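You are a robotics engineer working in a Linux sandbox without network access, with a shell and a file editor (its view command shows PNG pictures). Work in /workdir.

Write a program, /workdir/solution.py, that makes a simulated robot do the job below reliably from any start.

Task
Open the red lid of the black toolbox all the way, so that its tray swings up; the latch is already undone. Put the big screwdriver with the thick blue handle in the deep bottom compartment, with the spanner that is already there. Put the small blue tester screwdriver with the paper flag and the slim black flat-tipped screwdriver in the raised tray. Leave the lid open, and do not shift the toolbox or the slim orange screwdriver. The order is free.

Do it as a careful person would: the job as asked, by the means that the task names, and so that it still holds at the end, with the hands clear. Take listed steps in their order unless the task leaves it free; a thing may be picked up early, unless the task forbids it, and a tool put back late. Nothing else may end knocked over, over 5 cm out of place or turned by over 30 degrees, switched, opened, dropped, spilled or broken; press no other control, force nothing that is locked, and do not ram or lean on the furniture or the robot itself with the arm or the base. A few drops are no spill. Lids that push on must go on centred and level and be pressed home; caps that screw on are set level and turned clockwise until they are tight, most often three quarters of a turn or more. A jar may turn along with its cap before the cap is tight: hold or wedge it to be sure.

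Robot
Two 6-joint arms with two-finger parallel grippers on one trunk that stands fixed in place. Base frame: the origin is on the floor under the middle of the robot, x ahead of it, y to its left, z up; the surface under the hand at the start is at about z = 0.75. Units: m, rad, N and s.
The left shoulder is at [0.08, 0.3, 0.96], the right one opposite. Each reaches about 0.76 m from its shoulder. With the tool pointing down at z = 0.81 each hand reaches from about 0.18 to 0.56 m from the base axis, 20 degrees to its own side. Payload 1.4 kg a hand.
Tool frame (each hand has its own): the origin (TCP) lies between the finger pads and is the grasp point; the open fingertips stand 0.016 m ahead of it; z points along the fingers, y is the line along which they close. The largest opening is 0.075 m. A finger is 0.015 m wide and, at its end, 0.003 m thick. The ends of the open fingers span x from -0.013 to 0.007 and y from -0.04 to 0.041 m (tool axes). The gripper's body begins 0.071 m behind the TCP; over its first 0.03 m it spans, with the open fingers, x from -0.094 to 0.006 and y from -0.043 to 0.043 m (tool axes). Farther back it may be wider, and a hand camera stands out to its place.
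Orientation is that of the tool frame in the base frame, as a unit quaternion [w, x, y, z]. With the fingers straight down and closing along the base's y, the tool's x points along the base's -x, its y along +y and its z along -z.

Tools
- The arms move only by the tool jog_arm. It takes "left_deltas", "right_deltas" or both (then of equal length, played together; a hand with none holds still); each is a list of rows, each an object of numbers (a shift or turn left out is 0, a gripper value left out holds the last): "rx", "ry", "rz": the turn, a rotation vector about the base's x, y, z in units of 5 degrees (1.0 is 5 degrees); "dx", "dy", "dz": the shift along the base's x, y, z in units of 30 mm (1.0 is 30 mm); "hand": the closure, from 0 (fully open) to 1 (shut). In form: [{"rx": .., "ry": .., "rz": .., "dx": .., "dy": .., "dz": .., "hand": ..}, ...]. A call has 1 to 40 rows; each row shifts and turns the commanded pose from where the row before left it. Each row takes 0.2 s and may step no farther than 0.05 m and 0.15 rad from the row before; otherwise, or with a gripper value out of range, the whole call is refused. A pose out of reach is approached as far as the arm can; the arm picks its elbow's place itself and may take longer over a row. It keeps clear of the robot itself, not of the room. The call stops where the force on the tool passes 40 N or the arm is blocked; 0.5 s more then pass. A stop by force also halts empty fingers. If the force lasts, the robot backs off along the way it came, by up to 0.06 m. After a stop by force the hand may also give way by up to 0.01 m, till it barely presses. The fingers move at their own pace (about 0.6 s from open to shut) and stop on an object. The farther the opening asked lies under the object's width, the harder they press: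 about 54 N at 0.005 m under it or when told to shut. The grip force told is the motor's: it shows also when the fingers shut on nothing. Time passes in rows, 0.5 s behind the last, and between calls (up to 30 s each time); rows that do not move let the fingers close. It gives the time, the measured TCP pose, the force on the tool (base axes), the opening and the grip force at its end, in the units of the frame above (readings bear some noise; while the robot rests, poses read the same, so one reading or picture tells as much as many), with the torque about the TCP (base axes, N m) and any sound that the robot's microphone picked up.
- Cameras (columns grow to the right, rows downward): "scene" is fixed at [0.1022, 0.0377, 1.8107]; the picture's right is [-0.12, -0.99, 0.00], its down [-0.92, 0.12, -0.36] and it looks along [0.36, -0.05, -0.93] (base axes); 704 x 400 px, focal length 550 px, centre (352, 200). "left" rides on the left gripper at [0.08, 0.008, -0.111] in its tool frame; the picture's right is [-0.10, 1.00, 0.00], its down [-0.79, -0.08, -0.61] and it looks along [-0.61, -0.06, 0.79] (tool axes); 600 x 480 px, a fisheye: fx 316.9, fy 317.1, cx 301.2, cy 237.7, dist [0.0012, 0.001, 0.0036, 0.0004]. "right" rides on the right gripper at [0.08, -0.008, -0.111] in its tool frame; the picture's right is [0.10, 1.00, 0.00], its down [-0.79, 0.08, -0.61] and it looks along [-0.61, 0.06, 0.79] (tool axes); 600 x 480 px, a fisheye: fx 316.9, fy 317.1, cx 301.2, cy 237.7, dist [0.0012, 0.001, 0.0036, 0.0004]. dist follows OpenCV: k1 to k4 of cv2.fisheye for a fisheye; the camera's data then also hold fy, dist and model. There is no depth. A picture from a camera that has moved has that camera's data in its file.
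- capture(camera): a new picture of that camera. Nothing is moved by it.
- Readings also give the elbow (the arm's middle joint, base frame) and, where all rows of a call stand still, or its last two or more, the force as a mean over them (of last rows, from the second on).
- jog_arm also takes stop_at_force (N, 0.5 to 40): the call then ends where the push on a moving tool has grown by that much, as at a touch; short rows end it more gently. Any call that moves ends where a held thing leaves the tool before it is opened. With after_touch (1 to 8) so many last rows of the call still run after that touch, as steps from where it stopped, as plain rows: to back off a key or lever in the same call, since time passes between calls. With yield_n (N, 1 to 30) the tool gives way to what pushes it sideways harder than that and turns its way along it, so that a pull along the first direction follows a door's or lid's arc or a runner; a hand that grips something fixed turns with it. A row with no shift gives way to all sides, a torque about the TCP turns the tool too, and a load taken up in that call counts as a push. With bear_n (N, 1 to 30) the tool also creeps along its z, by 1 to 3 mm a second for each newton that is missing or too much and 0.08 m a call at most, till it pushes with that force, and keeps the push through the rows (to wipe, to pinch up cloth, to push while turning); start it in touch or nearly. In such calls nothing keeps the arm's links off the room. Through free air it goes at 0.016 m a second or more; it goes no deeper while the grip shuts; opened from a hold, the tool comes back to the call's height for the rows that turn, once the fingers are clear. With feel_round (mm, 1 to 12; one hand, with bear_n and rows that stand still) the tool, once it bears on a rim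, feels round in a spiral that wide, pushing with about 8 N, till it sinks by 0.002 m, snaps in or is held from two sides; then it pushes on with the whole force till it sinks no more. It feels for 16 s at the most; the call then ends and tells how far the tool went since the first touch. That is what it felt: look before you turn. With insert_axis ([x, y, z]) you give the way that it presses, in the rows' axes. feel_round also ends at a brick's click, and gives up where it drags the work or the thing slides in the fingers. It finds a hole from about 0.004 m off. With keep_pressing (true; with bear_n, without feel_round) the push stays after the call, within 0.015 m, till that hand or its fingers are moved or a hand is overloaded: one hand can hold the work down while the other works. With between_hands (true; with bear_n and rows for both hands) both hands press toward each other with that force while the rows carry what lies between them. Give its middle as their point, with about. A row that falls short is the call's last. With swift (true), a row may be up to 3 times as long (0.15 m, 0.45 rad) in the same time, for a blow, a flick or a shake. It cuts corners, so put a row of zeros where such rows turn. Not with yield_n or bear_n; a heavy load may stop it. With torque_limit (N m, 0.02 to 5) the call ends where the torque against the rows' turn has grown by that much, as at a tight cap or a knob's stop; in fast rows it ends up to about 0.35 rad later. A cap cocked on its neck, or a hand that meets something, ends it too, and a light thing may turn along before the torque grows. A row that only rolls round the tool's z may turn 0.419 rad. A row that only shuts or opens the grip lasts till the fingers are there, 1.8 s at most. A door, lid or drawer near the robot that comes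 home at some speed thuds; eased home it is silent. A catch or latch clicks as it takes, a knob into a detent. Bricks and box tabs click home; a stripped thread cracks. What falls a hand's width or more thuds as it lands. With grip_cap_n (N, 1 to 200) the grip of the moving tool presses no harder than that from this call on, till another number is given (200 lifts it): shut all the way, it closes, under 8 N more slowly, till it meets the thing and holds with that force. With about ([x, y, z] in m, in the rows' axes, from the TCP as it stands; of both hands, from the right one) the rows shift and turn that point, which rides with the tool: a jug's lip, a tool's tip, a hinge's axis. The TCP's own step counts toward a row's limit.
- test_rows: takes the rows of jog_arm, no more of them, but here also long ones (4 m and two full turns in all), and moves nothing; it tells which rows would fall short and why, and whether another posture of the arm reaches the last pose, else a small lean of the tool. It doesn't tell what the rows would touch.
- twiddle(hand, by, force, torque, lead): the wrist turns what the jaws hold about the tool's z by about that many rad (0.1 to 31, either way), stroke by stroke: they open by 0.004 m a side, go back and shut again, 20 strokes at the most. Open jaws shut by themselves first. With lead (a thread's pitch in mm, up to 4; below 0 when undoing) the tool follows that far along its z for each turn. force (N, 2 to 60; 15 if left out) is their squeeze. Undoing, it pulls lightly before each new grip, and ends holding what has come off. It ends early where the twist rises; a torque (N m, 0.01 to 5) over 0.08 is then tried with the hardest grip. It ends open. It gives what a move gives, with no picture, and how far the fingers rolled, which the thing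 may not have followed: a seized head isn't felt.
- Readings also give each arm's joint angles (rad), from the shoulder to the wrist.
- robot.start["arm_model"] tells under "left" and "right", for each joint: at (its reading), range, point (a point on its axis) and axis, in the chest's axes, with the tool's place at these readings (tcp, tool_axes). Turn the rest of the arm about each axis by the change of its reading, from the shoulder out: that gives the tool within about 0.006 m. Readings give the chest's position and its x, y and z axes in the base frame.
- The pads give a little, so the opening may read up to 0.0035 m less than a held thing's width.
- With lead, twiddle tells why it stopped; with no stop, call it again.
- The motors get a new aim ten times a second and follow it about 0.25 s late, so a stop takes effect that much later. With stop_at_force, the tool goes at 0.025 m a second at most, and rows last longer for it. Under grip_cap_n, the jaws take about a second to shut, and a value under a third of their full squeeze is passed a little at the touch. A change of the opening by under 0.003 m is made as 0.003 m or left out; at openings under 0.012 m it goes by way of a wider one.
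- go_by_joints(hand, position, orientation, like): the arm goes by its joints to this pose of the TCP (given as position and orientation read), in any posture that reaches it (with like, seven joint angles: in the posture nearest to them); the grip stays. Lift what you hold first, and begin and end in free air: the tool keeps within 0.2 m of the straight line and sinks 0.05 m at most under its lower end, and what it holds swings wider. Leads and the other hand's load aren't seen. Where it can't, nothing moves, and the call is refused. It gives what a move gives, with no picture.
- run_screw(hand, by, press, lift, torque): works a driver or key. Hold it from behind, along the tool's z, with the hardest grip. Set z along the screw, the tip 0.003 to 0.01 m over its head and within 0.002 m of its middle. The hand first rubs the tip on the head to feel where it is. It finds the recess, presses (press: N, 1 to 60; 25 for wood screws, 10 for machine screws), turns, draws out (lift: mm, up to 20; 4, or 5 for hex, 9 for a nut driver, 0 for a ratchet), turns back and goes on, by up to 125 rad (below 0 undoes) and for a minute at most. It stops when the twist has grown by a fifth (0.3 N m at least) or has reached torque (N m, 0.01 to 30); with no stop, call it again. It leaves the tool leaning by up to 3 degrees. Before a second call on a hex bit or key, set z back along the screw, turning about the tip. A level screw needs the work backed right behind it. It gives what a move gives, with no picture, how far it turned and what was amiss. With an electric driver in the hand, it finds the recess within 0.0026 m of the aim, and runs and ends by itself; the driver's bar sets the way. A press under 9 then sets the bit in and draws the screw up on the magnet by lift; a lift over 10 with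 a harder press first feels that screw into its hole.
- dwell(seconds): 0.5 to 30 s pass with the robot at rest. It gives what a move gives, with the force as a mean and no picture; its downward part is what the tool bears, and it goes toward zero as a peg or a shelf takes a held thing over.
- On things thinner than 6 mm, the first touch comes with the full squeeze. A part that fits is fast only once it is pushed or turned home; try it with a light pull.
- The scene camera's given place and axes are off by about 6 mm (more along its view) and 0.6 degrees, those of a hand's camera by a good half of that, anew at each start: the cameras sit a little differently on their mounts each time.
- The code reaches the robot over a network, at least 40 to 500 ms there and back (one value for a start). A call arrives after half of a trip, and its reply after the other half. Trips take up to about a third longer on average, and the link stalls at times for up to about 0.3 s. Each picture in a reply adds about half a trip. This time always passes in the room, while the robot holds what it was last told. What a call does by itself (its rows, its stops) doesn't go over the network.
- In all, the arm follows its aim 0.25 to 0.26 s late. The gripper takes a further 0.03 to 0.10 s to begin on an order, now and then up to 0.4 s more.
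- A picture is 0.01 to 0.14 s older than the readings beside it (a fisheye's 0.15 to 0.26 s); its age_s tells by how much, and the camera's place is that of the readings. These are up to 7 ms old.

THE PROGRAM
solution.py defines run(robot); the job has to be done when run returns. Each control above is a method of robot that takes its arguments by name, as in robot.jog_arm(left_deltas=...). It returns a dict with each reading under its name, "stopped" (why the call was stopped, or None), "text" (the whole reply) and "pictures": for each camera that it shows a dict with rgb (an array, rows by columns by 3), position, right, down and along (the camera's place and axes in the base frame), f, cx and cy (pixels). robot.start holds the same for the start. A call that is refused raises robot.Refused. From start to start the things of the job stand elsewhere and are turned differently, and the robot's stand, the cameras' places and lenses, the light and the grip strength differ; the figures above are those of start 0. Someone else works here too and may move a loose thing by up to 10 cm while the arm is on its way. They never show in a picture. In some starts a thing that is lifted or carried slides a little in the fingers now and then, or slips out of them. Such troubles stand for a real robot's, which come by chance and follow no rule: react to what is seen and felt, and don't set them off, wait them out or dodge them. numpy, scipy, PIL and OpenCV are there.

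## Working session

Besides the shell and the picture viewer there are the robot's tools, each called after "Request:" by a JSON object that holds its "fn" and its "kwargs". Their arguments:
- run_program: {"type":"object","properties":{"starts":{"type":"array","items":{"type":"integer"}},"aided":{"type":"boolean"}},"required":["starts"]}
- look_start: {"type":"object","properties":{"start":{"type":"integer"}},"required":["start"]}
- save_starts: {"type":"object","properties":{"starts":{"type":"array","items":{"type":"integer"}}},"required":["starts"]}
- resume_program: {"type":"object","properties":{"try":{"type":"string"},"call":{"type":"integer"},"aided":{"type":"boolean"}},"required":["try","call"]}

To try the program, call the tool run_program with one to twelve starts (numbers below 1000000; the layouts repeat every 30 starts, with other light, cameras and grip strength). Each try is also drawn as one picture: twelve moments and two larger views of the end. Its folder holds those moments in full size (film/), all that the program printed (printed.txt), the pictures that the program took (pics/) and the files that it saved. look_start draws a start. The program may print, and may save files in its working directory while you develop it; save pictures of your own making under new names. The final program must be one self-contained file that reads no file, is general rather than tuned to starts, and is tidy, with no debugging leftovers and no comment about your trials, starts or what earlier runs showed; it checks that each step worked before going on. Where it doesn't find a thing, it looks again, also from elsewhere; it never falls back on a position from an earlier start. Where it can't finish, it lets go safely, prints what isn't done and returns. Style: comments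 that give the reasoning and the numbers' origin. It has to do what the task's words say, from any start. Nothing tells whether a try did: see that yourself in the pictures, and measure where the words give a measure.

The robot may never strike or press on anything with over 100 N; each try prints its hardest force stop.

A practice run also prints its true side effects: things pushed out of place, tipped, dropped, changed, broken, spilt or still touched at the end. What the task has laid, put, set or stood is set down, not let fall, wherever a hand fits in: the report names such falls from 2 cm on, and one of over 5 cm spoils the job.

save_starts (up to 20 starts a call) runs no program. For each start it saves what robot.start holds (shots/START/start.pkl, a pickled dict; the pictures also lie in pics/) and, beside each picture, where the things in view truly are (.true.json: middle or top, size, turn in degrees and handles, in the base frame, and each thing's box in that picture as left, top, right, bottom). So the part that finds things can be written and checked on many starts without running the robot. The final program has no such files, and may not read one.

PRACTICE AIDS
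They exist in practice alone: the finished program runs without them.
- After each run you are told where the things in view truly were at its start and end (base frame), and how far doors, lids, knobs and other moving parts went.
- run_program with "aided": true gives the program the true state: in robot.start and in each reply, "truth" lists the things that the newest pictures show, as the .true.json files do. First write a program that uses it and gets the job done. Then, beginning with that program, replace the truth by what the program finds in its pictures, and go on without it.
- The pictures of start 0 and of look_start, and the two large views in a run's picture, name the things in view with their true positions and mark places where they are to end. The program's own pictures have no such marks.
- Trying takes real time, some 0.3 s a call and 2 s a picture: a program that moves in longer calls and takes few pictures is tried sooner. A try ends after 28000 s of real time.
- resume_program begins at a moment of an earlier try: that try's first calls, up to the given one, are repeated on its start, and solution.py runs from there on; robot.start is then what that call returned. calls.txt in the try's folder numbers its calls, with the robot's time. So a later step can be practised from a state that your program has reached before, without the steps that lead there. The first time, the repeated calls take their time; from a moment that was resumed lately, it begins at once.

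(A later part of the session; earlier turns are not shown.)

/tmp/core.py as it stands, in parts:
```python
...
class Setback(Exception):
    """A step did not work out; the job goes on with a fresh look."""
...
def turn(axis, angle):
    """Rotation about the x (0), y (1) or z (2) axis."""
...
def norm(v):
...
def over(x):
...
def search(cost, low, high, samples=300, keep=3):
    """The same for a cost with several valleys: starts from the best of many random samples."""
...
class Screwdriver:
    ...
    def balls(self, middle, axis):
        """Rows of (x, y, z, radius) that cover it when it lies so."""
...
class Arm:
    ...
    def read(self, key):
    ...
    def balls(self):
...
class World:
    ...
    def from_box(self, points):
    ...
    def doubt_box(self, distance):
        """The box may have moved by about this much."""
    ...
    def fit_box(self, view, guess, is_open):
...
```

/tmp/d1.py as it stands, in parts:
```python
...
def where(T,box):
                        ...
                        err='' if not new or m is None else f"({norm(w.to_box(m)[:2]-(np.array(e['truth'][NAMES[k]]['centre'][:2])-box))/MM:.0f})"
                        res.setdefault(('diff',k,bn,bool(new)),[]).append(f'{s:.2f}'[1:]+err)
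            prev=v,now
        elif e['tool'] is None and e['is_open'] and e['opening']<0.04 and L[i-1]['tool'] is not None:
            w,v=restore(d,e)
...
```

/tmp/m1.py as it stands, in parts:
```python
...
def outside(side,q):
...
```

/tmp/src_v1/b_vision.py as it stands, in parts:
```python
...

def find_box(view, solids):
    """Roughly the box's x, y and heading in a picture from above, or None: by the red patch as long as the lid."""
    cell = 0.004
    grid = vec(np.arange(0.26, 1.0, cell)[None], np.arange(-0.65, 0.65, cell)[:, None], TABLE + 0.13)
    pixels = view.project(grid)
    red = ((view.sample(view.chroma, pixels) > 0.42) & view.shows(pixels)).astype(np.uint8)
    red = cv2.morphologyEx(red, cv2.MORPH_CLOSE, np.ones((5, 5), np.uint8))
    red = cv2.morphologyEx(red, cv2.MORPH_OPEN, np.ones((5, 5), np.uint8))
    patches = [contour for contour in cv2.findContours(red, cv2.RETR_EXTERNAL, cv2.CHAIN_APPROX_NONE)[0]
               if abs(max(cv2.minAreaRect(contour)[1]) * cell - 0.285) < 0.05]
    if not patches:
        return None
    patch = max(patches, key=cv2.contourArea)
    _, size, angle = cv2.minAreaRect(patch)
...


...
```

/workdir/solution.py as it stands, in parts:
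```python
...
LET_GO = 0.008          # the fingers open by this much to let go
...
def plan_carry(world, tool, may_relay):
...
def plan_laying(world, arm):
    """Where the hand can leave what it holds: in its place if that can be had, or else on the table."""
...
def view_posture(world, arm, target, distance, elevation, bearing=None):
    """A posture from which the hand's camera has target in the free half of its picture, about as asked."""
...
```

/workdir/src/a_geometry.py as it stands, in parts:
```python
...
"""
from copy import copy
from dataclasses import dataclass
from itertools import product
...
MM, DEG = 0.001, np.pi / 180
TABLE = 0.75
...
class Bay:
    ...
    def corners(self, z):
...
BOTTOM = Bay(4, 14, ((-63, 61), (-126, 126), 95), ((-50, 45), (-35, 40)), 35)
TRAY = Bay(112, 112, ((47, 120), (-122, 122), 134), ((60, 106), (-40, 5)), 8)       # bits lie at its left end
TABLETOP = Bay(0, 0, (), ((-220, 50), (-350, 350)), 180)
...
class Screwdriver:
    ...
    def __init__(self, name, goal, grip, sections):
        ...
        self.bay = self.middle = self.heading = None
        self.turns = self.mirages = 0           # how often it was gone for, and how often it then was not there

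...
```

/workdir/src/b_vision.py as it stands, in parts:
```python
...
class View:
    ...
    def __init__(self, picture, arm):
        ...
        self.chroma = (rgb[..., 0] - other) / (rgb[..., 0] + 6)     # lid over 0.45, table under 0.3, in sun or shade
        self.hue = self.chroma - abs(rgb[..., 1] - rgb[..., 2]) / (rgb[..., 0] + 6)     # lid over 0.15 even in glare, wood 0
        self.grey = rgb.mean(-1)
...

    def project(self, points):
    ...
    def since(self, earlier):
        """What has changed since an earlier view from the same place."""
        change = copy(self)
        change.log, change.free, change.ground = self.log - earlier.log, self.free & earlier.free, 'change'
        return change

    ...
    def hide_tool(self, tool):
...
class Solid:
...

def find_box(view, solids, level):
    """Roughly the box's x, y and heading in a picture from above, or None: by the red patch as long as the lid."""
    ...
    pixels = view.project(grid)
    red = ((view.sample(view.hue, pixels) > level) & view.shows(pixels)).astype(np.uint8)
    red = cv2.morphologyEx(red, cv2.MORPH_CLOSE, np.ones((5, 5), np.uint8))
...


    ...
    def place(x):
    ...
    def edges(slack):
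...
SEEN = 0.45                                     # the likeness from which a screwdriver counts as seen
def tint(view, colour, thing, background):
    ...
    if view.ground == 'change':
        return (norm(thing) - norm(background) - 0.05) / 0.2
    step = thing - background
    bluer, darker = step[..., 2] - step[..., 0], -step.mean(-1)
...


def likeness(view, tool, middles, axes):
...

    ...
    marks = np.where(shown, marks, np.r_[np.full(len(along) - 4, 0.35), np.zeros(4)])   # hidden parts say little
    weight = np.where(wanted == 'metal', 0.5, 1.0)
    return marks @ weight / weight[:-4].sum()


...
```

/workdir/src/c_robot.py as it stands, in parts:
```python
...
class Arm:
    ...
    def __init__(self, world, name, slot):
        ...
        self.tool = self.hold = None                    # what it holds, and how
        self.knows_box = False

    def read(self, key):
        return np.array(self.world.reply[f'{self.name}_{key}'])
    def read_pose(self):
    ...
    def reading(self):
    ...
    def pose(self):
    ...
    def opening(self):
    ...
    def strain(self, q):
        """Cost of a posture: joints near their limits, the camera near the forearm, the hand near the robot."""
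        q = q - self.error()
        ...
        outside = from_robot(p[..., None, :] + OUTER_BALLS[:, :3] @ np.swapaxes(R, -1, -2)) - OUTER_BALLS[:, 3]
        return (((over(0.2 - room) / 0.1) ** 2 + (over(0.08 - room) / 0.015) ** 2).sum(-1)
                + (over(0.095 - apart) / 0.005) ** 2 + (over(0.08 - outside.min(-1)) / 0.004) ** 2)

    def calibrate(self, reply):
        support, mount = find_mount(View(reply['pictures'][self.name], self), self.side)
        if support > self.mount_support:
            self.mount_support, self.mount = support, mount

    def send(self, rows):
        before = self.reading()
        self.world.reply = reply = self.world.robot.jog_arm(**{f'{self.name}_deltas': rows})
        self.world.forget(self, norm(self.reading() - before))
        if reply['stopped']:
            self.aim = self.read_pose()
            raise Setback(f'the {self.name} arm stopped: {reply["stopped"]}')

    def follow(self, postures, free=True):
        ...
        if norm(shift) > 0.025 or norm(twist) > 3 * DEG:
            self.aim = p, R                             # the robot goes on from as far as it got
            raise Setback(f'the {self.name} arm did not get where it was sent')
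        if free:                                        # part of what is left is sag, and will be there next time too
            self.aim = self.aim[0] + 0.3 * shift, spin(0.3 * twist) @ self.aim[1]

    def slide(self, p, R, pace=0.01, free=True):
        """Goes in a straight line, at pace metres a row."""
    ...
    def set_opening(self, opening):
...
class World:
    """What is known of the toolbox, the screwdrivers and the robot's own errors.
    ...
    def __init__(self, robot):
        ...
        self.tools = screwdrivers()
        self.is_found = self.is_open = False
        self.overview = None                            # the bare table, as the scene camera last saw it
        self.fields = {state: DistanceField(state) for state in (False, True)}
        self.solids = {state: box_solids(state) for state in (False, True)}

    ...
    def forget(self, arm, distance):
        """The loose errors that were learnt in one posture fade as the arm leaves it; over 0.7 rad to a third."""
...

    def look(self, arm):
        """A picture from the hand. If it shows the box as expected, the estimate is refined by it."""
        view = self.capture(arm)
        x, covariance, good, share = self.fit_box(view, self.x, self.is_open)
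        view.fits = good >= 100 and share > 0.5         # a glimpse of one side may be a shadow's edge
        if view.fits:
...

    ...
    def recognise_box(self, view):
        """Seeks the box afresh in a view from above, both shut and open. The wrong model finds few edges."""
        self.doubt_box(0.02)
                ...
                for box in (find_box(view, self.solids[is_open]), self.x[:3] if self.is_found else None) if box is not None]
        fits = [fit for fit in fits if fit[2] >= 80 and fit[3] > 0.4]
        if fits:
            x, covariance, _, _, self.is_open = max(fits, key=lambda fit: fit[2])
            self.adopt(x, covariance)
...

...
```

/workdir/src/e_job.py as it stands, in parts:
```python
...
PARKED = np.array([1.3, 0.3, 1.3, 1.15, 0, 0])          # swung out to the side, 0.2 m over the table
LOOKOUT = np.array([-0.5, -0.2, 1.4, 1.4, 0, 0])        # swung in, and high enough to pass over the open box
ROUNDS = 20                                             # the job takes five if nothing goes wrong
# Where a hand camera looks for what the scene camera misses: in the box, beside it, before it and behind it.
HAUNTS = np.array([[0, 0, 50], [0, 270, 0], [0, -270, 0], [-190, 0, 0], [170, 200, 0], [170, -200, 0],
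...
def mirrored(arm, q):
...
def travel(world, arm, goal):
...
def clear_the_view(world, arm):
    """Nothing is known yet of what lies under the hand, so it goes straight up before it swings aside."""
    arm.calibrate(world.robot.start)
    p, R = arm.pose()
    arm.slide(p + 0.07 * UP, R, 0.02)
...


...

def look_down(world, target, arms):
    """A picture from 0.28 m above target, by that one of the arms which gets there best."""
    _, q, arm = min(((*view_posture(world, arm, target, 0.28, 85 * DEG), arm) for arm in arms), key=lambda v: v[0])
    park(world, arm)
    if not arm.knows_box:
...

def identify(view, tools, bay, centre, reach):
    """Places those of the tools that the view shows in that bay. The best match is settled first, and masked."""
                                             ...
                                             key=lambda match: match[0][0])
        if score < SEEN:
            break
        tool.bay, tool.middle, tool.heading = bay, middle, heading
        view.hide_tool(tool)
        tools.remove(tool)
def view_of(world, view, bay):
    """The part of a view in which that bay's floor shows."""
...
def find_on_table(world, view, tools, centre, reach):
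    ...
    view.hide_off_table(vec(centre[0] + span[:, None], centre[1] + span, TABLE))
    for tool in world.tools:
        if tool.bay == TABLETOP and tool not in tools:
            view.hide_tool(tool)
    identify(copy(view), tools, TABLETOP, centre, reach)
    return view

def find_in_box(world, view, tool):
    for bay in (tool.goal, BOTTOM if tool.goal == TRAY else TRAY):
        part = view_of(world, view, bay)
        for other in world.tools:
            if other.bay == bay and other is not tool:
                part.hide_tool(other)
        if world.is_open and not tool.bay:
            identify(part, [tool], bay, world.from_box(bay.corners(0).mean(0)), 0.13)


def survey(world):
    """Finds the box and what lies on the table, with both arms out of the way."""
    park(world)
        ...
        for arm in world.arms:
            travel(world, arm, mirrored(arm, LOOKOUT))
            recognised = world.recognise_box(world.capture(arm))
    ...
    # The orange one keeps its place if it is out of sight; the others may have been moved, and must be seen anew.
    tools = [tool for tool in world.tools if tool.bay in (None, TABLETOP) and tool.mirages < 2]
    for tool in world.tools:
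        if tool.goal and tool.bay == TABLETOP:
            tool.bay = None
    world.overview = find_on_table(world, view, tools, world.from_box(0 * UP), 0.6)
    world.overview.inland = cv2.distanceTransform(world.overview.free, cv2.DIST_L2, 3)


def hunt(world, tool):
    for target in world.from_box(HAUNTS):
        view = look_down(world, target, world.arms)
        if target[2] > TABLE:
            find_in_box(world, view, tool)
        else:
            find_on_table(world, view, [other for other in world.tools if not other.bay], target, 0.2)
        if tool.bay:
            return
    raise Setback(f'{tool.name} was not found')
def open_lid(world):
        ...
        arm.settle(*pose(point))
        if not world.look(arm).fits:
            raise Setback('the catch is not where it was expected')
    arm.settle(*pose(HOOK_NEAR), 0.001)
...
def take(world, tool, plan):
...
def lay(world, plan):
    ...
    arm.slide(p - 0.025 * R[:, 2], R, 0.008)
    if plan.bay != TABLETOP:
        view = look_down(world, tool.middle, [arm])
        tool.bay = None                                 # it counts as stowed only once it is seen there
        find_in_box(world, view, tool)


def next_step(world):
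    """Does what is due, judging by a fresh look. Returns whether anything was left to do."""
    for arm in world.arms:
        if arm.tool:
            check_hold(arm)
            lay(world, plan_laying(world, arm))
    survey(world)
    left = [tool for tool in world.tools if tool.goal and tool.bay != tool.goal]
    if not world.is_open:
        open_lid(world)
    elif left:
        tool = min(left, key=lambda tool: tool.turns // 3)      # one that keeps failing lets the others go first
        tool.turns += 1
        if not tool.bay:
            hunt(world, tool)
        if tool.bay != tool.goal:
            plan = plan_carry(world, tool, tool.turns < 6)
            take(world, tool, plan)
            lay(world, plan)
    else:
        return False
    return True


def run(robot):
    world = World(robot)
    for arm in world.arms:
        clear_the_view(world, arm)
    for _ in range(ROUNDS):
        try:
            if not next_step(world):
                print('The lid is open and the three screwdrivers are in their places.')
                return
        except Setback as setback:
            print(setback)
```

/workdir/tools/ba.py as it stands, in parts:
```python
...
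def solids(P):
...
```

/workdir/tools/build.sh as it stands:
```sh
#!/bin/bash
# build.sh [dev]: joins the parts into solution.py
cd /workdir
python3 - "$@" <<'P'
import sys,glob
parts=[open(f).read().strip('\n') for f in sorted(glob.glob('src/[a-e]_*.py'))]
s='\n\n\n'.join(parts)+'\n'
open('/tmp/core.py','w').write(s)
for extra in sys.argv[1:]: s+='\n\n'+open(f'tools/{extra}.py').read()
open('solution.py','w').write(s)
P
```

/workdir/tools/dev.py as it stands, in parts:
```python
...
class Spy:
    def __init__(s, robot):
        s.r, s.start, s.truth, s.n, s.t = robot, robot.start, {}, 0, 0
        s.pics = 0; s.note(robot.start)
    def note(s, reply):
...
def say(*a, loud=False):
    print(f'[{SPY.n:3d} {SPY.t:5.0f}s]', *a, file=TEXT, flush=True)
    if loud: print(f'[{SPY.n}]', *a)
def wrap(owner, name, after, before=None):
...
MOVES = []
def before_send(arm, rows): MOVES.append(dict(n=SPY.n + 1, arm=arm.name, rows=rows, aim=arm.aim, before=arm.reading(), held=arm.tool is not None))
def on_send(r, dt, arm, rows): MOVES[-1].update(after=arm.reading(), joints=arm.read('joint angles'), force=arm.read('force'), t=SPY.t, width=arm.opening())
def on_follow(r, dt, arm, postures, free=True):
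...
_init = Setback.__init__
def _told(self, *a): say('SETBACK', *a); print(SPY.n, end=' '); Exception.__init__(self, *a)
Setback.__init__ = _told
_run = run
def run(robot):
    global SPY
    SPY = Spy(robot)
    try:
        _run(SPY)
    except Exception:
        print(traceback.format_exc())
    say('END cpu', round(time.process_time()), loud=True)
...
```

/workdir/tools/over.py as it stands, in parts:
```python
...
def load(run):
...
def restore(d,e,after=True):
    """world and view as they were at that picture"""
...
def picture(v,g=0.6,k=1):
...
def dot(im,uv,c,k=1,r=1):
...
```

View /workdir/pics/a.png

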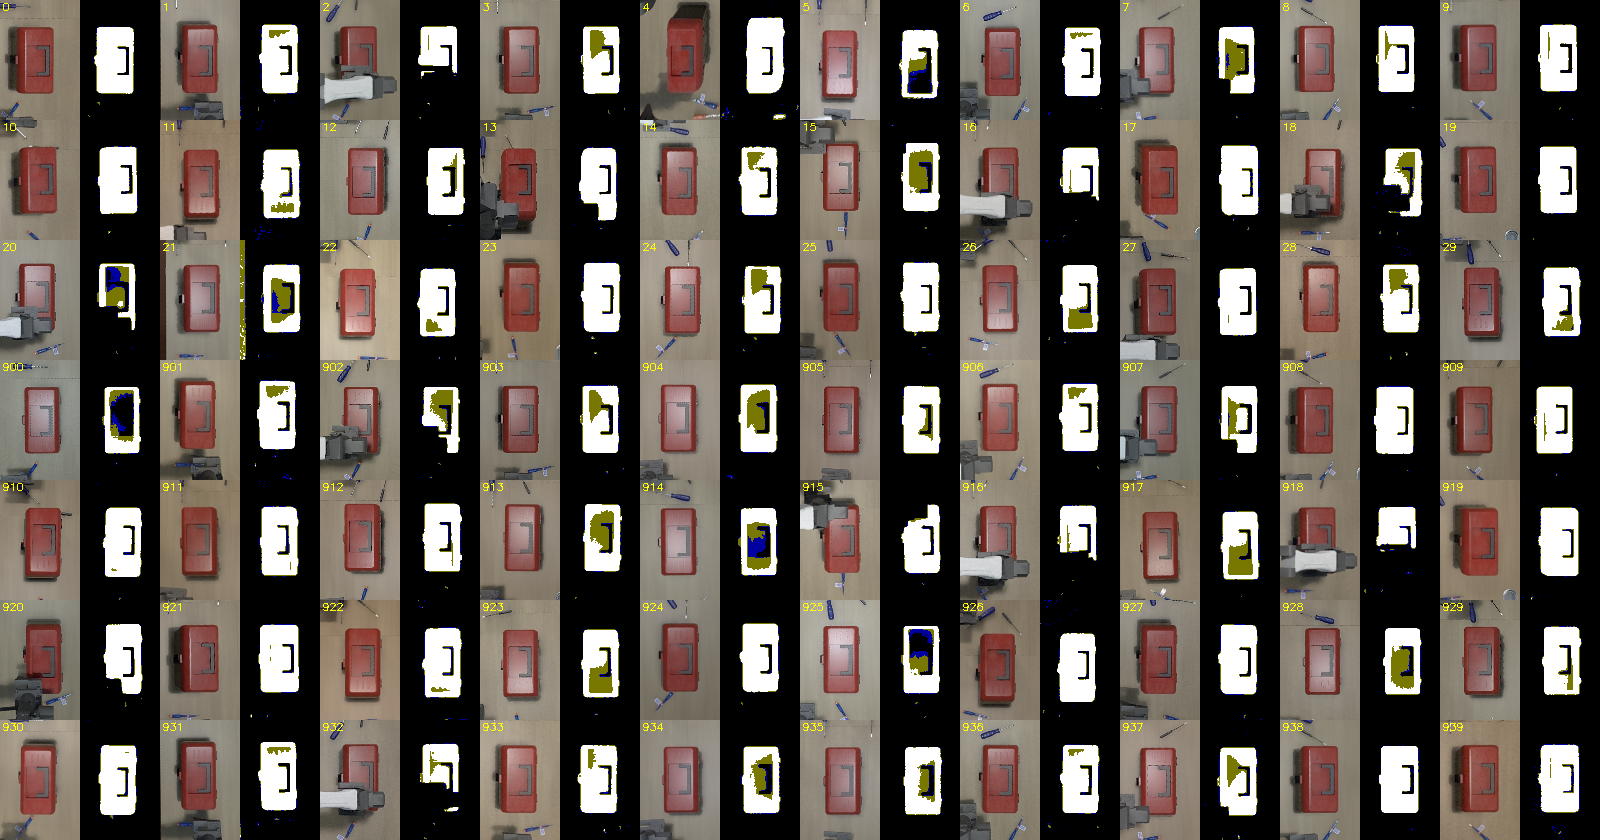

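```bash
cd /workdir; python3 - <<'E'
s=open('src/b_vision.py').read()
s=s.replace("def find_box(view, solids, level):","def find_box(view, solids):").replace("pixels) > level)","pixels) > 0.17)")
s=s.replace("# lid over 0.15 even in glare, wood 0","# the lid's rim over 0.25, wood under 0.1")
open('src/b_vision.py','w').write(s)
E
tools/build.sh dev
cat > /tmp/g4.py <<'E'
import sys,json,os; sys.path.insert(0,'tools')
from over import *
for run in sys.argv[1:]:
    d,L=load(run); S=[e for e in L if e['arm'] is None]; seen={}
    for e in S:
        o=e['truth']['toolbox lid']['now']>100
        seen.setdefault(o,[]).append(e)
    for o,es in seen.items():
      for e in ([es[0],es[-1]] if o else es[:1]):
        w,v=restore(d,e,False); w.doubt_box(0.02); out=[]
        for m in (False,True):
            for b in (find_box(v,w.solids[m]), w.x[:3] if e is not S[0] else None):
                if b is None: out.append('   -    '); continue
                x,_,g,s=w.fit_box(v,np.r_[b,w.x[3:]],m); out.append(f'{g:3d}/{s:.2f}')
        print(run,e['n'],'OPEN' if o else 'shut',*out)
E
OMP_NUM_THREADS=1 python3 /tmp/g4.py 009_start0 010_start{1,18,19,24,25,6} 016_start{6,19} 017_start{1,2,7,18,24,25} | paste - -
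```

```text
009_start0 9 shut 156/0.85    -      62/0.25    -    	009_start0 38 OPEN  56/0.32  37/0.20 207/0.89 207/0.89
009_start0 158 OPEN  58/0.34  37/0.20 207/0.89 207/0.89	010_start1 8 shut 110/0.90    -      91/0.35    -    
010_start1 36 OPEN  16/0.11   0/0.00 170/0.65 170/0.65	010_start1 84 OPEN  14/0.09  47/0.55 172/0.65  73/0.34
010_start18 8 shut 101/0.94    -       9/0.04    -    	010_start18 58 OPEN  12/0.12   0/0.00 161/0.68 160/0.68
010_start18 135 OPEN  12/0.12   0/0.00 166/0.70 166/0.70	010_start19 7 shut 116/0.73    -      56/0.21    -    
010_start19 38 OPEN  44/0.33  36/0.23 182/0.81 182/0.81	010_start19 38 OPEN  44/0.33  36/0.23 182/0.81 182/0.81
010_start24 7 shut  99/0.97    -      14/0.06    -    	010_start24 34 OPEN  41/0.41   0/0.00 192/0.85 190/0.84
010_start24 67 OPEN  12/0.17   0/0.00 196/0.88 196/0.88	010_start25 8 shut 109/0.89    -      18/0.07    -    
010_start25 35 OPEN   5/0.07   0/0.00 211/0.80 211/0.80	010_start25 158 OPEN   0/0.00   0/0.00 205/0.79 205/0.79
010_start6 8 shut 121/0.90    -      21/0.08    -    	010_start6 35 OPEN   9/0.07   0/0.00 244/0.86 244/0.86
010_start6 61 OPEN   9/0.07   0/0.00 236/0.84 237/0.84	016_start6 8 shut 121/0.90    -      21/0.08    -    
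016_start6 32 OPEN  49/0.37   0/0.00 244/0.86 245/0.86	016_start6 168 OPEN   9/0.07   0/0.00 237/0.84 237/0.84
016_start19 7 shut 117/0.74    -      56/0.21    -    	016_start19 35 OPEN  60/0.38  35/0.22 181/0.81 182/0.82
016_start19 162 OPEN  50/0.35  35/0.22 182/0.82 182/0.82	017_start1 8 shut 110/0.90    -      89/0.34    -    
017_start1 48 OPEN  70/0.52   0/0.00 174/0.66 174/0.66	017_start1 116 OPEN  74/0.50   0/0.00 169/0.65 169/0.65
017_start2 8 shut 131/0.75    -      55/0.20    -    	017_start2 34 OPEN  56/0.33  39/0.22 159/0.69 159/0.69
017_start2 155 OPEN  32/0.19  38/0.22 164/0.71 164/0.71	017_start7 8 shut 110/0.98    -       0/0.00    -    
017_start18 8 shut 101/0.94    -      10/0.04    -    	017_start18 99 OPEN  12/0.11   0/0.00 163/0.68 164/0.69
017_start18 188 OPEN  12/0.11   0/0.00 173/0.73 171/0.72	017_start24 7 shut  99/0.97    -      14/0.06    -    
017_start24 34 OPEN  11/0.15   0/0.00 188/0.84 189/0.84	017_start24 112 OPEN  12/0.17   0/0.00 185/0.83 187/0.83
017_start25 8 shut 109/0.89    -      18/0.07    -    	017_start25 46 OPEN   0/0.00   0/0.00 210/0.79 209/0.79
017_start25 178 OPEN   0/0.00   0/0.00 213/0.80 213/0.80	
```

```bash
cd /workdir; for r in runs/016_* runs/017_* runs/018_*; do grep -E "fit (left|right)" $r/log.txt | python3 -c "
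import sys,re
o=[]
for l in sys.stdin:
    g,s=re.search(r'good (\d+) share ([\d.]+)',l).groups(); g=int(g); s=float(s)
    m=[float(x) for x in re.search(r'moved \[([^\]]*)\]',l).group(1).split()]
    n=re.match(r'\[ *(\d+)',l).group(1)
    if 30<g and (g<130 or s<0.6): o.append(f'{n}{\"o\" if \"True\" in l else \"s\"}:{g}/{s:.2f}({sum(x*x for x in m)**.5:.0f})')
print('$r'[5:],*o[:22])
"; done; grep -h "held off" runs/01[67]_*/log.txt | cut -c12-90 | awk 'NR%3==0' | head -50
```

```text
016_start19 40o:31/0.46(8) 51o:33/0.67(5) 53o:47/0.43(2) 55o:47/0.73(9) 63o:117/0.87(2) 74o:116/0.88(1) 76o:138/0.51(5) 83o:128/0.82(3) 88o:53/0.56(5) 92o:49/0.52(10) 103o:66/0.63(6) 128o:105/0.81(4) 130o:116/0.87(2) 141o:60/0.64(4) 151o:60/0.59(3) 153o:127/0.54(4) 155o:123/0.52(4)
016_start6 16s:103/0.61(1) 17s:104/0.61(0) 35o:110/0.55(7) 43o:107/0.58(2) 45o:66/0.63(7) 47o:97/0.75(11) 52o:116/0.87(7) 59o:71/0.95(14) 65o:61/0.92(15) 77o:68/0.96(12) 83o:65/0.87(16) 96o:66/0.96(11) 99o:60/0.85(14) 108o:64/0.85(16) 110o:94/0.82(5) 112o:65/0.82(5) 131o:125/0.75(6) 133o:115/0.91(1) 144o:46/1.00(3) 146o:40/0.98(3) 156o:47/0.98(2) 160o:91/0.80(2)
017_start1 13s:114/0.61(3) 15s:94/0.53(3) 29s:121/0.67(1) 31s:107/0.58(2) 32s:112/0.61(0) 67o:63/0.84(4) 69o:98/0.79(5) 82o:36/0.42(2) 94o:41/0.48(2)
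017_start18 119o:65/0.58(0) 124o:121/0.89(1) 141o:117/0.88(4) 153o:49/0.58(2) 165o:38/0.45(2) 169o:108/0.91(1)
017_start2 39o:58/0.85(6) 51o:52/0.81(3) 53o:62/0.93(2) 55o:75/0.67(5) 60o:113/0.93(4) 70o:31/0.72(6) 72o:60/1.00(4) 75o:92/0.71(5) 78o:76/0.75(3) 81o:38/0.75(3) 107o:112/0.87(2) 118o:43/0.78(5) 130o:32/0.56(6) 134o:121/0.90(1)
017_start24 16s:125/0.65(2) 18s:126/0.66(1) 37o:38/0.73(8) 49o:35/0.71(4) 51o:71/0.97(3) 53o:72/0.69(3) 78o:113/0.80(1) 88o:54/0.70(2) 100o:50/0.68(3)
017_start25 64o:54/0.63(5) 66o:53/0.62(5) 76o:42/0.79(4) 87o:49/0.80(2) 89o:103/0.61(3) 91o:85/0.86(1) 101o:57/0.83(3) 115o:58/0.76(3) 117o:75/1.00(5) 119o:65/0.97(5) 128o:61/0.97(3) 140o:61/0.95(2) 144o:109/0.89(1) 155o:52/0.63(6) 166o:42/0.52(6) 170o:93/0.89(1)
017_start7
018_start18
]   held off [-0.7 -1.1  5.7] tilt 10 model 4 yaw -7 w 26.5
]   held off [-2.6  2.  -2.8] tilt 16 model 3 yaw 1 w 13.4
]   held off [ 6.8 -1.1  4.6] tilt 29 model 6 yaw -1 w 22.7
]   held off [ 0.9 -0.2  2.2] tilt 15 model 0 yaw 0 w 8.7
]   held off [ 3.6 -0.3  0.1] tilt 12 model 3 yaw -0 w 13.7
]   held off [-2.7 -0.2  0.6] tilt 9 model 4 yaw 2 w 25.7
]   held off [-0.2 -0.2  1.3] tilt 31 model 0 yaw 0 w 9.4
]   held off [-3.3 -0.2 -1.1] tilt 5 model 3 yaw 0 w 13.7
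]   held off [-1.7  5.3  0.5] tilt 8 model 4 yaw -2 w 26.0
]   held off [ 2.7 -0.4  1.3] tilt 9 model 2 yaw -1 w 9.2
]   held off [-3.3 -0.2 -0.8] tilt 11 model 4 yaw 0 w 13.9
]   held off [ 7.5 -1.   1.4] tilt 6 model 3 yaw -1 w 26.2
]   held off [ 3.8 -0.1  2.1] tilt 11 model 4 yaw 2 w 26.2
]   held off [ 5.7 -2.4 -0.3] tilt 3 model 1 yaw -0 w 10.6
]   held off [ 3.6  0.  -1.1] tilt 30 model 4 yaw 1 w 10.6
]   held off [ 2.  -0.5  0.1] tilt 24 model 4 yaw -1 w 13.2grep: runs/018_start18/log.txt: No such file or directory
```

```bash
cd /workdir; cp -r src /tmp/src_v2; python3 - <<'E'
def edit(path, *pairs):
    s=open(path).read()
    for a,b in pairs:
        assert s.count(a)==1,(a,s.count(a))
        s=s.replace(a,b)
    open(path,'w').write(s)
edit('src/c_robot.py',
("""        self.knows_box = False
""","""        self.knows_box = False
        self.barred = []                                # readings that the robot's controller did not go to
"""),
('''        """Cost of a posture: joints near their limits, the camera near the forearm, the hand near the robot."""''',
 '''        """Cost of a posture: joints near their limits, and parts so near the robot that its controller would balk."""'''),
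("""        return (((over(0.2 - room) / 0.1) ** 2 + (over(0.08 - room) / 0.015) ** 2).sum(-1)
                + (over(0.095 - apart) / 0.005) ** 2 + (over(0.08 - outside.min(-1)) / 0.004) ** 2)
""","""        return (((over(0.2 - room) / 0.1) ** 2 + (over(0.08 - room) / 0.015) ** 2).sum(-1)
                + (over(0.095 - apart) / 0.005) ** 2                            # the camera and the forearm
                + (over(0.08 - outside.min(-1)) / 0.004) ** 2                   # the hand and the trunk
                + (over(-self.side * q[..., 0] - 1.1) / 0.02) ** 2              # the upper arm and the mast
                + sum(50 * np.exp(-(norm(q - barred) / 0.25) ** 2) for barred in self.barred))
"""),
("""        self.world.reply = reply = self.world.robot.jog_arm(**{f'{self.name}_deltas': rows})
        self.world.forget(self, norm(self.reading() - before))
        if reply['stopped']:
            self.aim = self.read_pose()
            raise Setback(f'the {self.name} arm stopped: {reply["stopped"]}')
""","""        try:
            self.world.reply = self.world.robot.jog_arm(**{f'{self.name}_deltas': rows}, **options)
            trouble = self.world.reply['stopped']
        except self.world.robot.Refused as refusal:
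            trouble = str(refusal)
        self.world.forget(self, norm(self.reading() - before))
        if trouble:
            self.aim = self.read_pose()
            raise Setback(f'the {self.name} arm stopped: {trouble}')
"""),
("    def send(self, rows):","    def send(self, rows, **options):"),
("""            self.aim = p, R                             # the robot goes on from as far as it got
""","""            self.aim = p, R                             # the robot goes on from as far as it got
            self.barred.append(readings[-1])
"""),
("""    def look(self, arm):
        \"\"\"A picture from the hand. If it shows the box as expected, the estimate is refined by it.\"\"\"
""","""    def look(self, arm, enough=100):
        \"\"\"A picture from the hand. If it shows enough of the box's outline as expected, that refines the estimate.\"\"\"
"""),
("view.fits = good >= 100 and share > 0.5         # a glimpse of one side may be a shadow's edge",
 "view.fits = good >= enough and share > 0.45     # a glimpse of one side may be a shadow's edge"),
('''"""Seeks the box afresh in a view from above, both shut and open. The wrong model finds few edges."""''',
 '''"""Seeks the box afresh in a view from above, both shut and open. The wrong model misses most of its edges."""'''),
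("""        fits = [fit for fit in fits if fit[2] >= 80 and fit[3] > 0.4]
""","""        fits = [fit for fit in fits if fit[2] >= 70 and fit[3] > 0.55]
"""),
("key=lambda fit: fit[2])","key=lambda fit: fit[2] * fit[3])"),
)
E
grep -n "Refused" -r /workdir/tools/*.py | head
```

```text
(no output)
```

```bash
cd /workdir; tools/build.sh dev; python3 - <<'E'
s=open('/tmp/d1.py').read()
s=s.replace("res.setdefault(('diff',k,bn,bool(new)),[]).append(f'{s:.2f}'[1:]+err)","""if (s>0.45)!=bool(new) or (new and s<0.6):
                            print(run,e['n'],k,bn,bool(new),f'{s:.2f}',prev[1],now)
                            c=v.project(w.from_box(np.array([0.03,0,0.08]))).astype(int); sl=np.s_[max(c[1]-90,0):c[1]+90,c[0]-70:c[0]+70]
                            a,b=picture(prev[0]),picture(v); dd=np.clip(128+200*(v.log-prev[0].log),0,255).astype(np.uint8)
                            if m is not None: dot(b,v.project(t.balls(m,turn(2,h)[:,0])[:,:3]),(0,255,0))
                            im=np.hstack([a[sl],b[sl],dd[sl]]).copy(); cv2.putText(im,f"{run} {e['n']} {k} {bn} {s:.2f}",(2,10),0,0.4,(255,255,0)); ims.append(im)""")
s=s.replace("res={}","res={}; ims=[]").replace("elif e['tool'] is None and","elif False and")+"\nsheet(ims,cols=3)\n"
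open('/tmp/d2.py','w').write(s)
E
OMP_NUM_THREADS=1 python3 /tmp/d2.py 009_start0 010_start{1,18,24,25,6} 016_start{6,19} 017_start{1,2,18,24,25}
```

```text
009_start0 84 2 bottom False 0.45 ('bottom', 'table', 'table') ('bottom', 'table', 'table')
010_start18 84 1 tray False 0.65 ('table', 'table', 'table') ('bottom', 'table', 'table')
010_start18 84 2 tray False 0.65 ('table', 'table', 'table') ('bottom', 'table', 'table')
010_start24 60 0 tray False 0.47 ('table', 'table', 'table') ('bottom', 'table', 'table')
010_start24 60 1 tray False 0.71 ('table', 'table', 'table') ('bottom', 'table', 'table')
010_start24 60 2 tray False 0.60 ('table', 'table', 'table') ('bottom', 'table', 'table')
010_start25 58 0 bottom False 0.74 ('table', 'table', 'table') ('table', 'table', 'table')
010_start25 58 0 tray False 0.56 ('table', 'table', 'table') ('table', 'table', 'table')
010_start25 58 1 bottom False 0.94 ('table', 'table', 'table') ('table', 'table', 'table')
010_start25 58 1 tray False 0.74 ('table', 'table', 'table') ('table', 'table', 'table')
010_start25 58 2 bottom False 0.76 ('table', 'table', 'table') ('table', 'table', 'table')
010_start25 58 2 tray False 0.75 ('table', 'table', 'table') ('table', 'table', 'table')
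010_start25 132 1 tray True 0.38 ('bottom', 'table', 'table') ('bottom', 'tray', 'table')
016_start6 168 1 tray True 0.58 ('bottom', 'table', 'tray') ('bottom', 'tray', 'tray')
016_start19 60 1 tray False 0.48 ('table', 'table', 'table') ('table', 'table', 'table')
016_start19 138 1 tray True 0.47 ('bottom', 'table', 'table') ('bottom', 'tray', 'table')
017_start2 115 1 tray True 0.59 ('bottom', 'table', 'table') ('bottom', 'tray', 'table')
017_start25 152 1 tray True 0.51 ('bottom', 'table', 'table') ('bottom', 'tray', 'table')
```

View /workdir/pics/a.png

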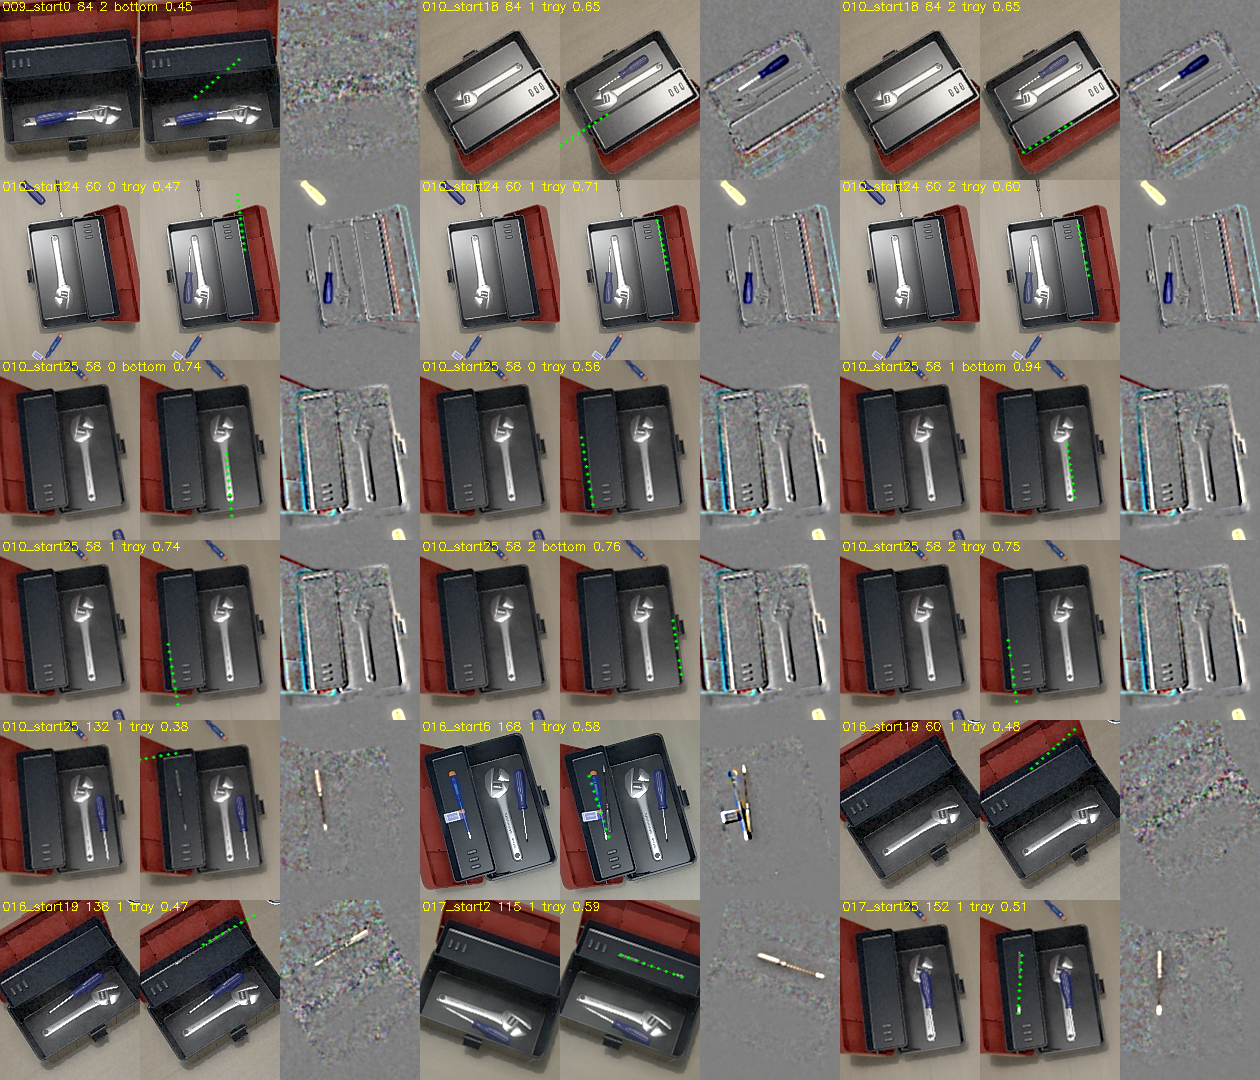

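```bash
cd /workdir; cat > /tmp/ed.py <<'E'
def edit(path, *pairs):
    s=open(path).read()
    for a,b in pairs:
        assert s.count(a)==1,(a,s.count(a))
        s=s.replace(a,b)
    open(path,'w').write(s)
E
python3 - <<'E'
exec(open('/tmp/ed.py').read())
edit('src/b_vision.py',
('''        """What has changed since an earlier view from the same place."""
        change = copy(self)
        change.log, change.free, change.ground = self.log - earlier.log, self.free & earlier.free, 'change'
''','''        """What has changed since an earlier view from the same place, by more than grain or a pixel's shift explain."""
        change, brush = copy(self), np.ones((3, 3), np.uint8)
        change.log = abs(self.log - np.clip(self.log, cv2.erode(earlier.log, brush), cv2.dilate(earlier.log, brush)))
        change.free, change.ground = self.free & earlier.free, 'change'
'''),
("        return (norm(thing) - norm(background) - 0.05) / 0.2\n","        return (thing.mean(-1) - background.mean(-1) - 0.01) / 0.05\n"),
("""    weight = np.where(wanted == 'metal', 0.5, 1.0)
""","""    # Steel shows badly on the table, and black not at all in the box.
    weight = np.where(wanted == 'metal', 0.5, 1.0) if view.ground == 'table' else np.where(wanted == 'black', 0.1, 1.0)
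"""))
E
tools/build.sh dev; sed -i "s/elif e\['tool'\] is None and/elif sys.argv[0] and e['tool'] is None and/" /tmp/d1.py; OMP_NUM_THREADS=1 python3 /tmp/d1.py 009_start0 010_start{1,18,24,25,6} 016_start{6,19} 017_start{1,2,18,24,25}
```

```text
('diff', 0, 'bottom', False) max .50 .44 .43 .42 .40 .40
('diff', 0, 'bottom', True) .75(23) .00(11) .94(4) .00(5) .00(2) .00(5) .00(2) .85(1) .98(1) .00(5) .91(2) .89(16)
('diff', 0, 'tray', False) max .57 .41 .40 .40 .38 .37
('diff', 1, 'bottom', False) max .88 .59 .53 .52 .52 .49
('diff', 1, 'tray', False) max .91 .76 .67 .64 .51 .45
('diff', 1, 'tray', True) .99(1) .96(7) .99(1) .95(1) .61(37) .95(4) .00(2) .00(1) .96(4)
('diff', 2, 'bottom', False) max .67 .48 .46 .45 .44 .43
('diff', 2, 'tray', False) max .58 .44 .44 .39 .39 .39
('diff', 2, 'tray', True) .97(5) .97(7) .92(8) .97(6) .00(7) .92(3) .99(8) .98(5) .85(4) .88(12)
('hand', 0, 'bottom', False) max .57
('hand', 0, 'bottom', True) .89(7) .88(2) .90(10) .83(7) .93(13) .93(12) .69(5) .84(7) .35(205) .78(74) .68(83) .68(4) .75(21) .70(2) .00 .92(4) .90(5) .94(5) .82(5) .93(3) .97(3) .85(2) .87(5) .84(2) .86(3) .86(1) .83(5) .89(3) .89(4) .97(10) .74(4) .77(1)
('hand', 0, 'tray', False) max .56 .56 .52 .51 .48 .47
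('hand', 1, 'bottom', False) max .92
('hand', 1, 'tray', False) max .91 .89 .89 .83 .75 .74
('hand', 1, 'tray', True) .93(79) .89(66) .90(52) .90(55) .93(53) .90(74) .93(23) .91(24) .92(24) .96(49) .94(33) .96(52) .95(88) .93(24) .94(41) .90(71) .84(5)
('hand', 2, 'bottom', False) max .45
('hand', 2, 'tray', False) max .39 .39 .38 .38 .37 .37
('hand', 2, 'tray', True) .00(3) .00(12) .99(3) .98(1) .99(2) .99(2) .92(3) .95(2) .98(1) .99(3) .00(2)
```

```bash
cd /workdir; python3 - <<'E'
exec(open('/tmp/ed.py').read())
edit('src/b_vision.py',
("np.where(wanted == 'metal', 0.5, 1.0) if view.ground == 'table' else np.where(wanted == 'black', 0.1, 1.0)",
 "np.where(wanted == 'black', 0.1, 1.0) if view.ground == 'change' else np.where(wanted == 'metal', 0.5, 1.0)"),
("    # Steel shows badly on the table, and black not at all in the box.\n","    # Black on black makes no change; steel has no colour of its own.\n"))
edit('src/a_geometry.py',
("""        self.turns = self.mirages = 0 ""","""        self.score = 0.0                        # its likeness there
        self.turns = self.mirages = 0 """))
edit('src/c_robot.py',
("""        self.overview = None                            # the bare table, as the scene camera last saw it
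""","""        self.scene = self.overview = None               # the scene camera's last view, and the bare table in it
        self.handled = None                             # the screwdriver that has been gripped since
"""),
("        self.knows_box = False\n","        self.is_aside = self.knows_box = False\n"))
edit('src/e_job.py',
("""LOOKOUT = np.array([-0.5, -0.2, 1.4, 1.4, 0, 0])        # swung in, and high enough to pass over the open box
ROUNDS = 20                                             # the job takes five if nothing goes wrong
""","""AHEAD = np.array([0.5, 0.0, TABLE + 0.1])               # the middle of what the hands can reach
ROUNDS = 24                                             # the job takes five if nothing goes wrong
TURNS = 6                                               # tries for each screwdriver, and for the lid
"""),
("""    arm.calibrate(world.robot.start)
""","""    arm.is_aside = True
    arm.calibrate(world.robot.start)
"""),
("def identify(view, tools, bay, centre, reach):","def identify(view, tools, bay, centre, reach, enough=SEEN):"),
("""        if score < SEEN:
            break
        tool.bay, tool.middle, tool.heading = bay, middle, heading
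""","""        if score < enough:
            break
        tool.bay, tool.middle, tool.heading, tool.score = bay, middle, heading, score
"""),
("""    for bay in (tool.goal, BOTTOM if tool.goal == TRAY else TRAY):
        part = view_of(world, view, bay)
        for other in world.tools:
            if other.bay == bay and other is not tool:
                part.hide_tool(other)
        if world.is_open and not tool.bay:
            identify(part, [tool], bay, world.from_box(bay.corners(0).mean(0)), 0.13)
""","""    \"\"\"The box's own edges match by up to 0.55, and its dark grooves match a black handle by up to 0.75.\"\"\"
    enough = 0.8 if view.ground != 'change' and 'black' in tool.colour else 0.6
    for bay in (tool.goal, BOTTOM if tool.goal == TRAY else TRAY):
        if tool.bay != tool.goal:
            identify(view_of(world, view, bay), [tool], bay, world.from_box(bay.corners(0).mean(0)), 0.13,
                     max(enough, tool.score if tool.bay else 0))
"""),
('''"""Finds the box and what lies on the table, with both arms out of the way."""''',
 '''"""Finds the box and the screwdrivers, with both arms out of the way."""'''),
("travel(world, arm, mirrored(arm, LOOKOUT))","travel(world, arm, view_posture(world, arm, AHEAD, 0.45, 60 * DEG, 0)[1])"),
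("""cv2.DIST_L2, 3)
""","""cv2.DIST_L2, 3)
    if world.handled:                                   # it counts as stowed only once it is seen in the box
        find_in_box(world, view.since(world.scene), world.handled)
    world.scene, world.handled = view, None
"""),
("""        if target[2] > TABLE:
            find_in_box(world, view, tool)
""","""        if target[2] > TABLE:
            for other in world.tools:
                if other.bay:
                    view.hide_tool(other)
            find_in_box(world, view, tool)
"""),
("        if not world.look(arm).fits:\n            raise Setback('the catch","        if not world.look(arm, 60).fits:                # so close, only the front of the box is in view\n            raise Setback('the catch"),
("""    tool.bay = None


def check_hold""","""    tool.bay, world.handled = None, tool


def check_hold"""),
("""    if plan.bay != TABLETOP:
        view = look_down(world, tool.middle, [arm])
        tool.bay = None                                 # it counts as stowed only once it is seen there
        find_in_box(world, view, tool)
""",""),
("""    tools = [tool for tool in world.tools if tool.bay in (None, TABLETOP) and tool.mirages < 2]
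    for tool in world.tools:
        if tool.goal and tool.bay == TABLETOP:
            tool.bay = None
""","""    for tool in world.tools:
        if tool is world.handled or (tool.goal and tool.bay == TABLETOP):
            tool.bay = None
    tools = [tool for tool in world.tools if tool.bay in (None, TABLETOP) and tool.mirages < 2]
"""),
("""def look_down(world, target, arms):
    \"\"\"A picture from 0.28 m above target, by that one of the arms which gets there best.\"\"\"
    _, q, arm = min(((*view_posture(world, arm, target, 0.28, 85 * DEG), arm) for arm in arms), key=lambda v: v[0])
""","""def look_down(world, target):
    \"\"\"A picture from 0.28 m above target, by the arm that gets there best.\"\"\"
    _, q, arm = min(((*view_posture(world, arm, target, 0.28, 85 * DEG), arm) for arm in world.arms), key=lambda v: v[0])
"""),
("look_down(world, target, world.arms)","look_down(world, target)"),
)
s=open('src/e_job.py').read()
s=s[:s.index("def next_step(world):")]+'''def next_step(world):
    """Does what is due, judging by a fresh look. Returns whether there was anything left to try."""
    for arm in world.arms:
        if not arm.is_aside:
            clear_the_view(world, arm)
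        if arm.tool:
            check_hold(arm)
            lay(world, plan_laying(world, arm))
    survey(world)
    if not world.is_open:
        world.lid_turns += 1
        if world.lid_turns <= TURNS:
            open_lid(world)
        return world.lid_turns <= TURNS
    left = [tool for tool in world.tools if tool.goal and tool.bay != tool.goal and tool.turns < TURNS]
    if left:
        tool = min(left, key=lambda tool: tool.turns // 3)      # one that keeps failing lets the others go first
        tool.turns += 1
        if not tool.bay:
            hunt(world, tool)
        if tool.bay != tool.goal:
            plan = plan_carry(world, tool, tool.turns < TURNS - 1)
            take(world, tool, plan)
            lay(world, plan)
    return bool(left)


def let_go(arm):
    """The last resort: lowers what the hand holds until it touches, leaves it there and rises again."""
    p, R = arm.pose()
    with suppress(Setback):
        arm.send([{'dz': (TABLE + 0.015 - p[2]) / 0.03 / 40}] * 40, stop_at_force=8)
    arm.set_opening(arm.opening() + LET_GO)
    arm.tool = None
    arm.slide(p, R)


def run(robot):
    world = World(robot)
    for _ in range(ROUNDS):
        try:
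            if not next_step(world):
                break
        except Setback as setback:
            print(f'Setback: {setback}.')
    else:                                               # out of rounds in the middle of a step
        with suppress(Setback):
            for arm in world.arms:
                if arm.tool:
                    let_go(arm)
            survey(world)
    undone = [] if world.is_open else ['the lid is not open']
    undone += [f'{tool.name} was not seen in its place' for tool in world.tools if tool.goal and tool.bay != tool.goal]
    print(f'Not done: {"; ".join(undone)}.' if undone else 'Done: the lid is open and the screwdrivers are in their places.')
'''
open('src/e_job.py','w').write(s)
edit('src/a_geometry.py',("from copy import copy\n","from contextlib import suppress\nfrom copy import copy\n"))
edit('src/c_robot.py',("        self.is_found = self.is_open = False\n","        self.is_found = self.is_open = False\n        self.lid_turns = 0\n"))
edit('tools/dev.py',("s.pics = 0;","s.pics = 0; s.Refused = robot.Refused;"),
("def before_send(arm, rows):","def before_send(arm, rows, **k):"),("def on_send(r, dt, arm, rows):","def on_send(r, dt, arm, rows, **k):"),
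("print(SPY.n, end=' '); ",""),
("_run = run\n","""_run = run
import builtins
SAID = []
def print(*a, **k):
    if 'file' in k: return builtins.print(*a, **k)
    if a not in SAID: builtins.print(SPY.n, *a, **k)
    SAID.append(a)
"""),("print(f'[{SPY.n}]', *a)","print(*a)"))
E
tools/build.sh dev; python3 -c "import ast;ast.parse(open('/workdir/solution.py').read())"
```

```text
(no output)
```

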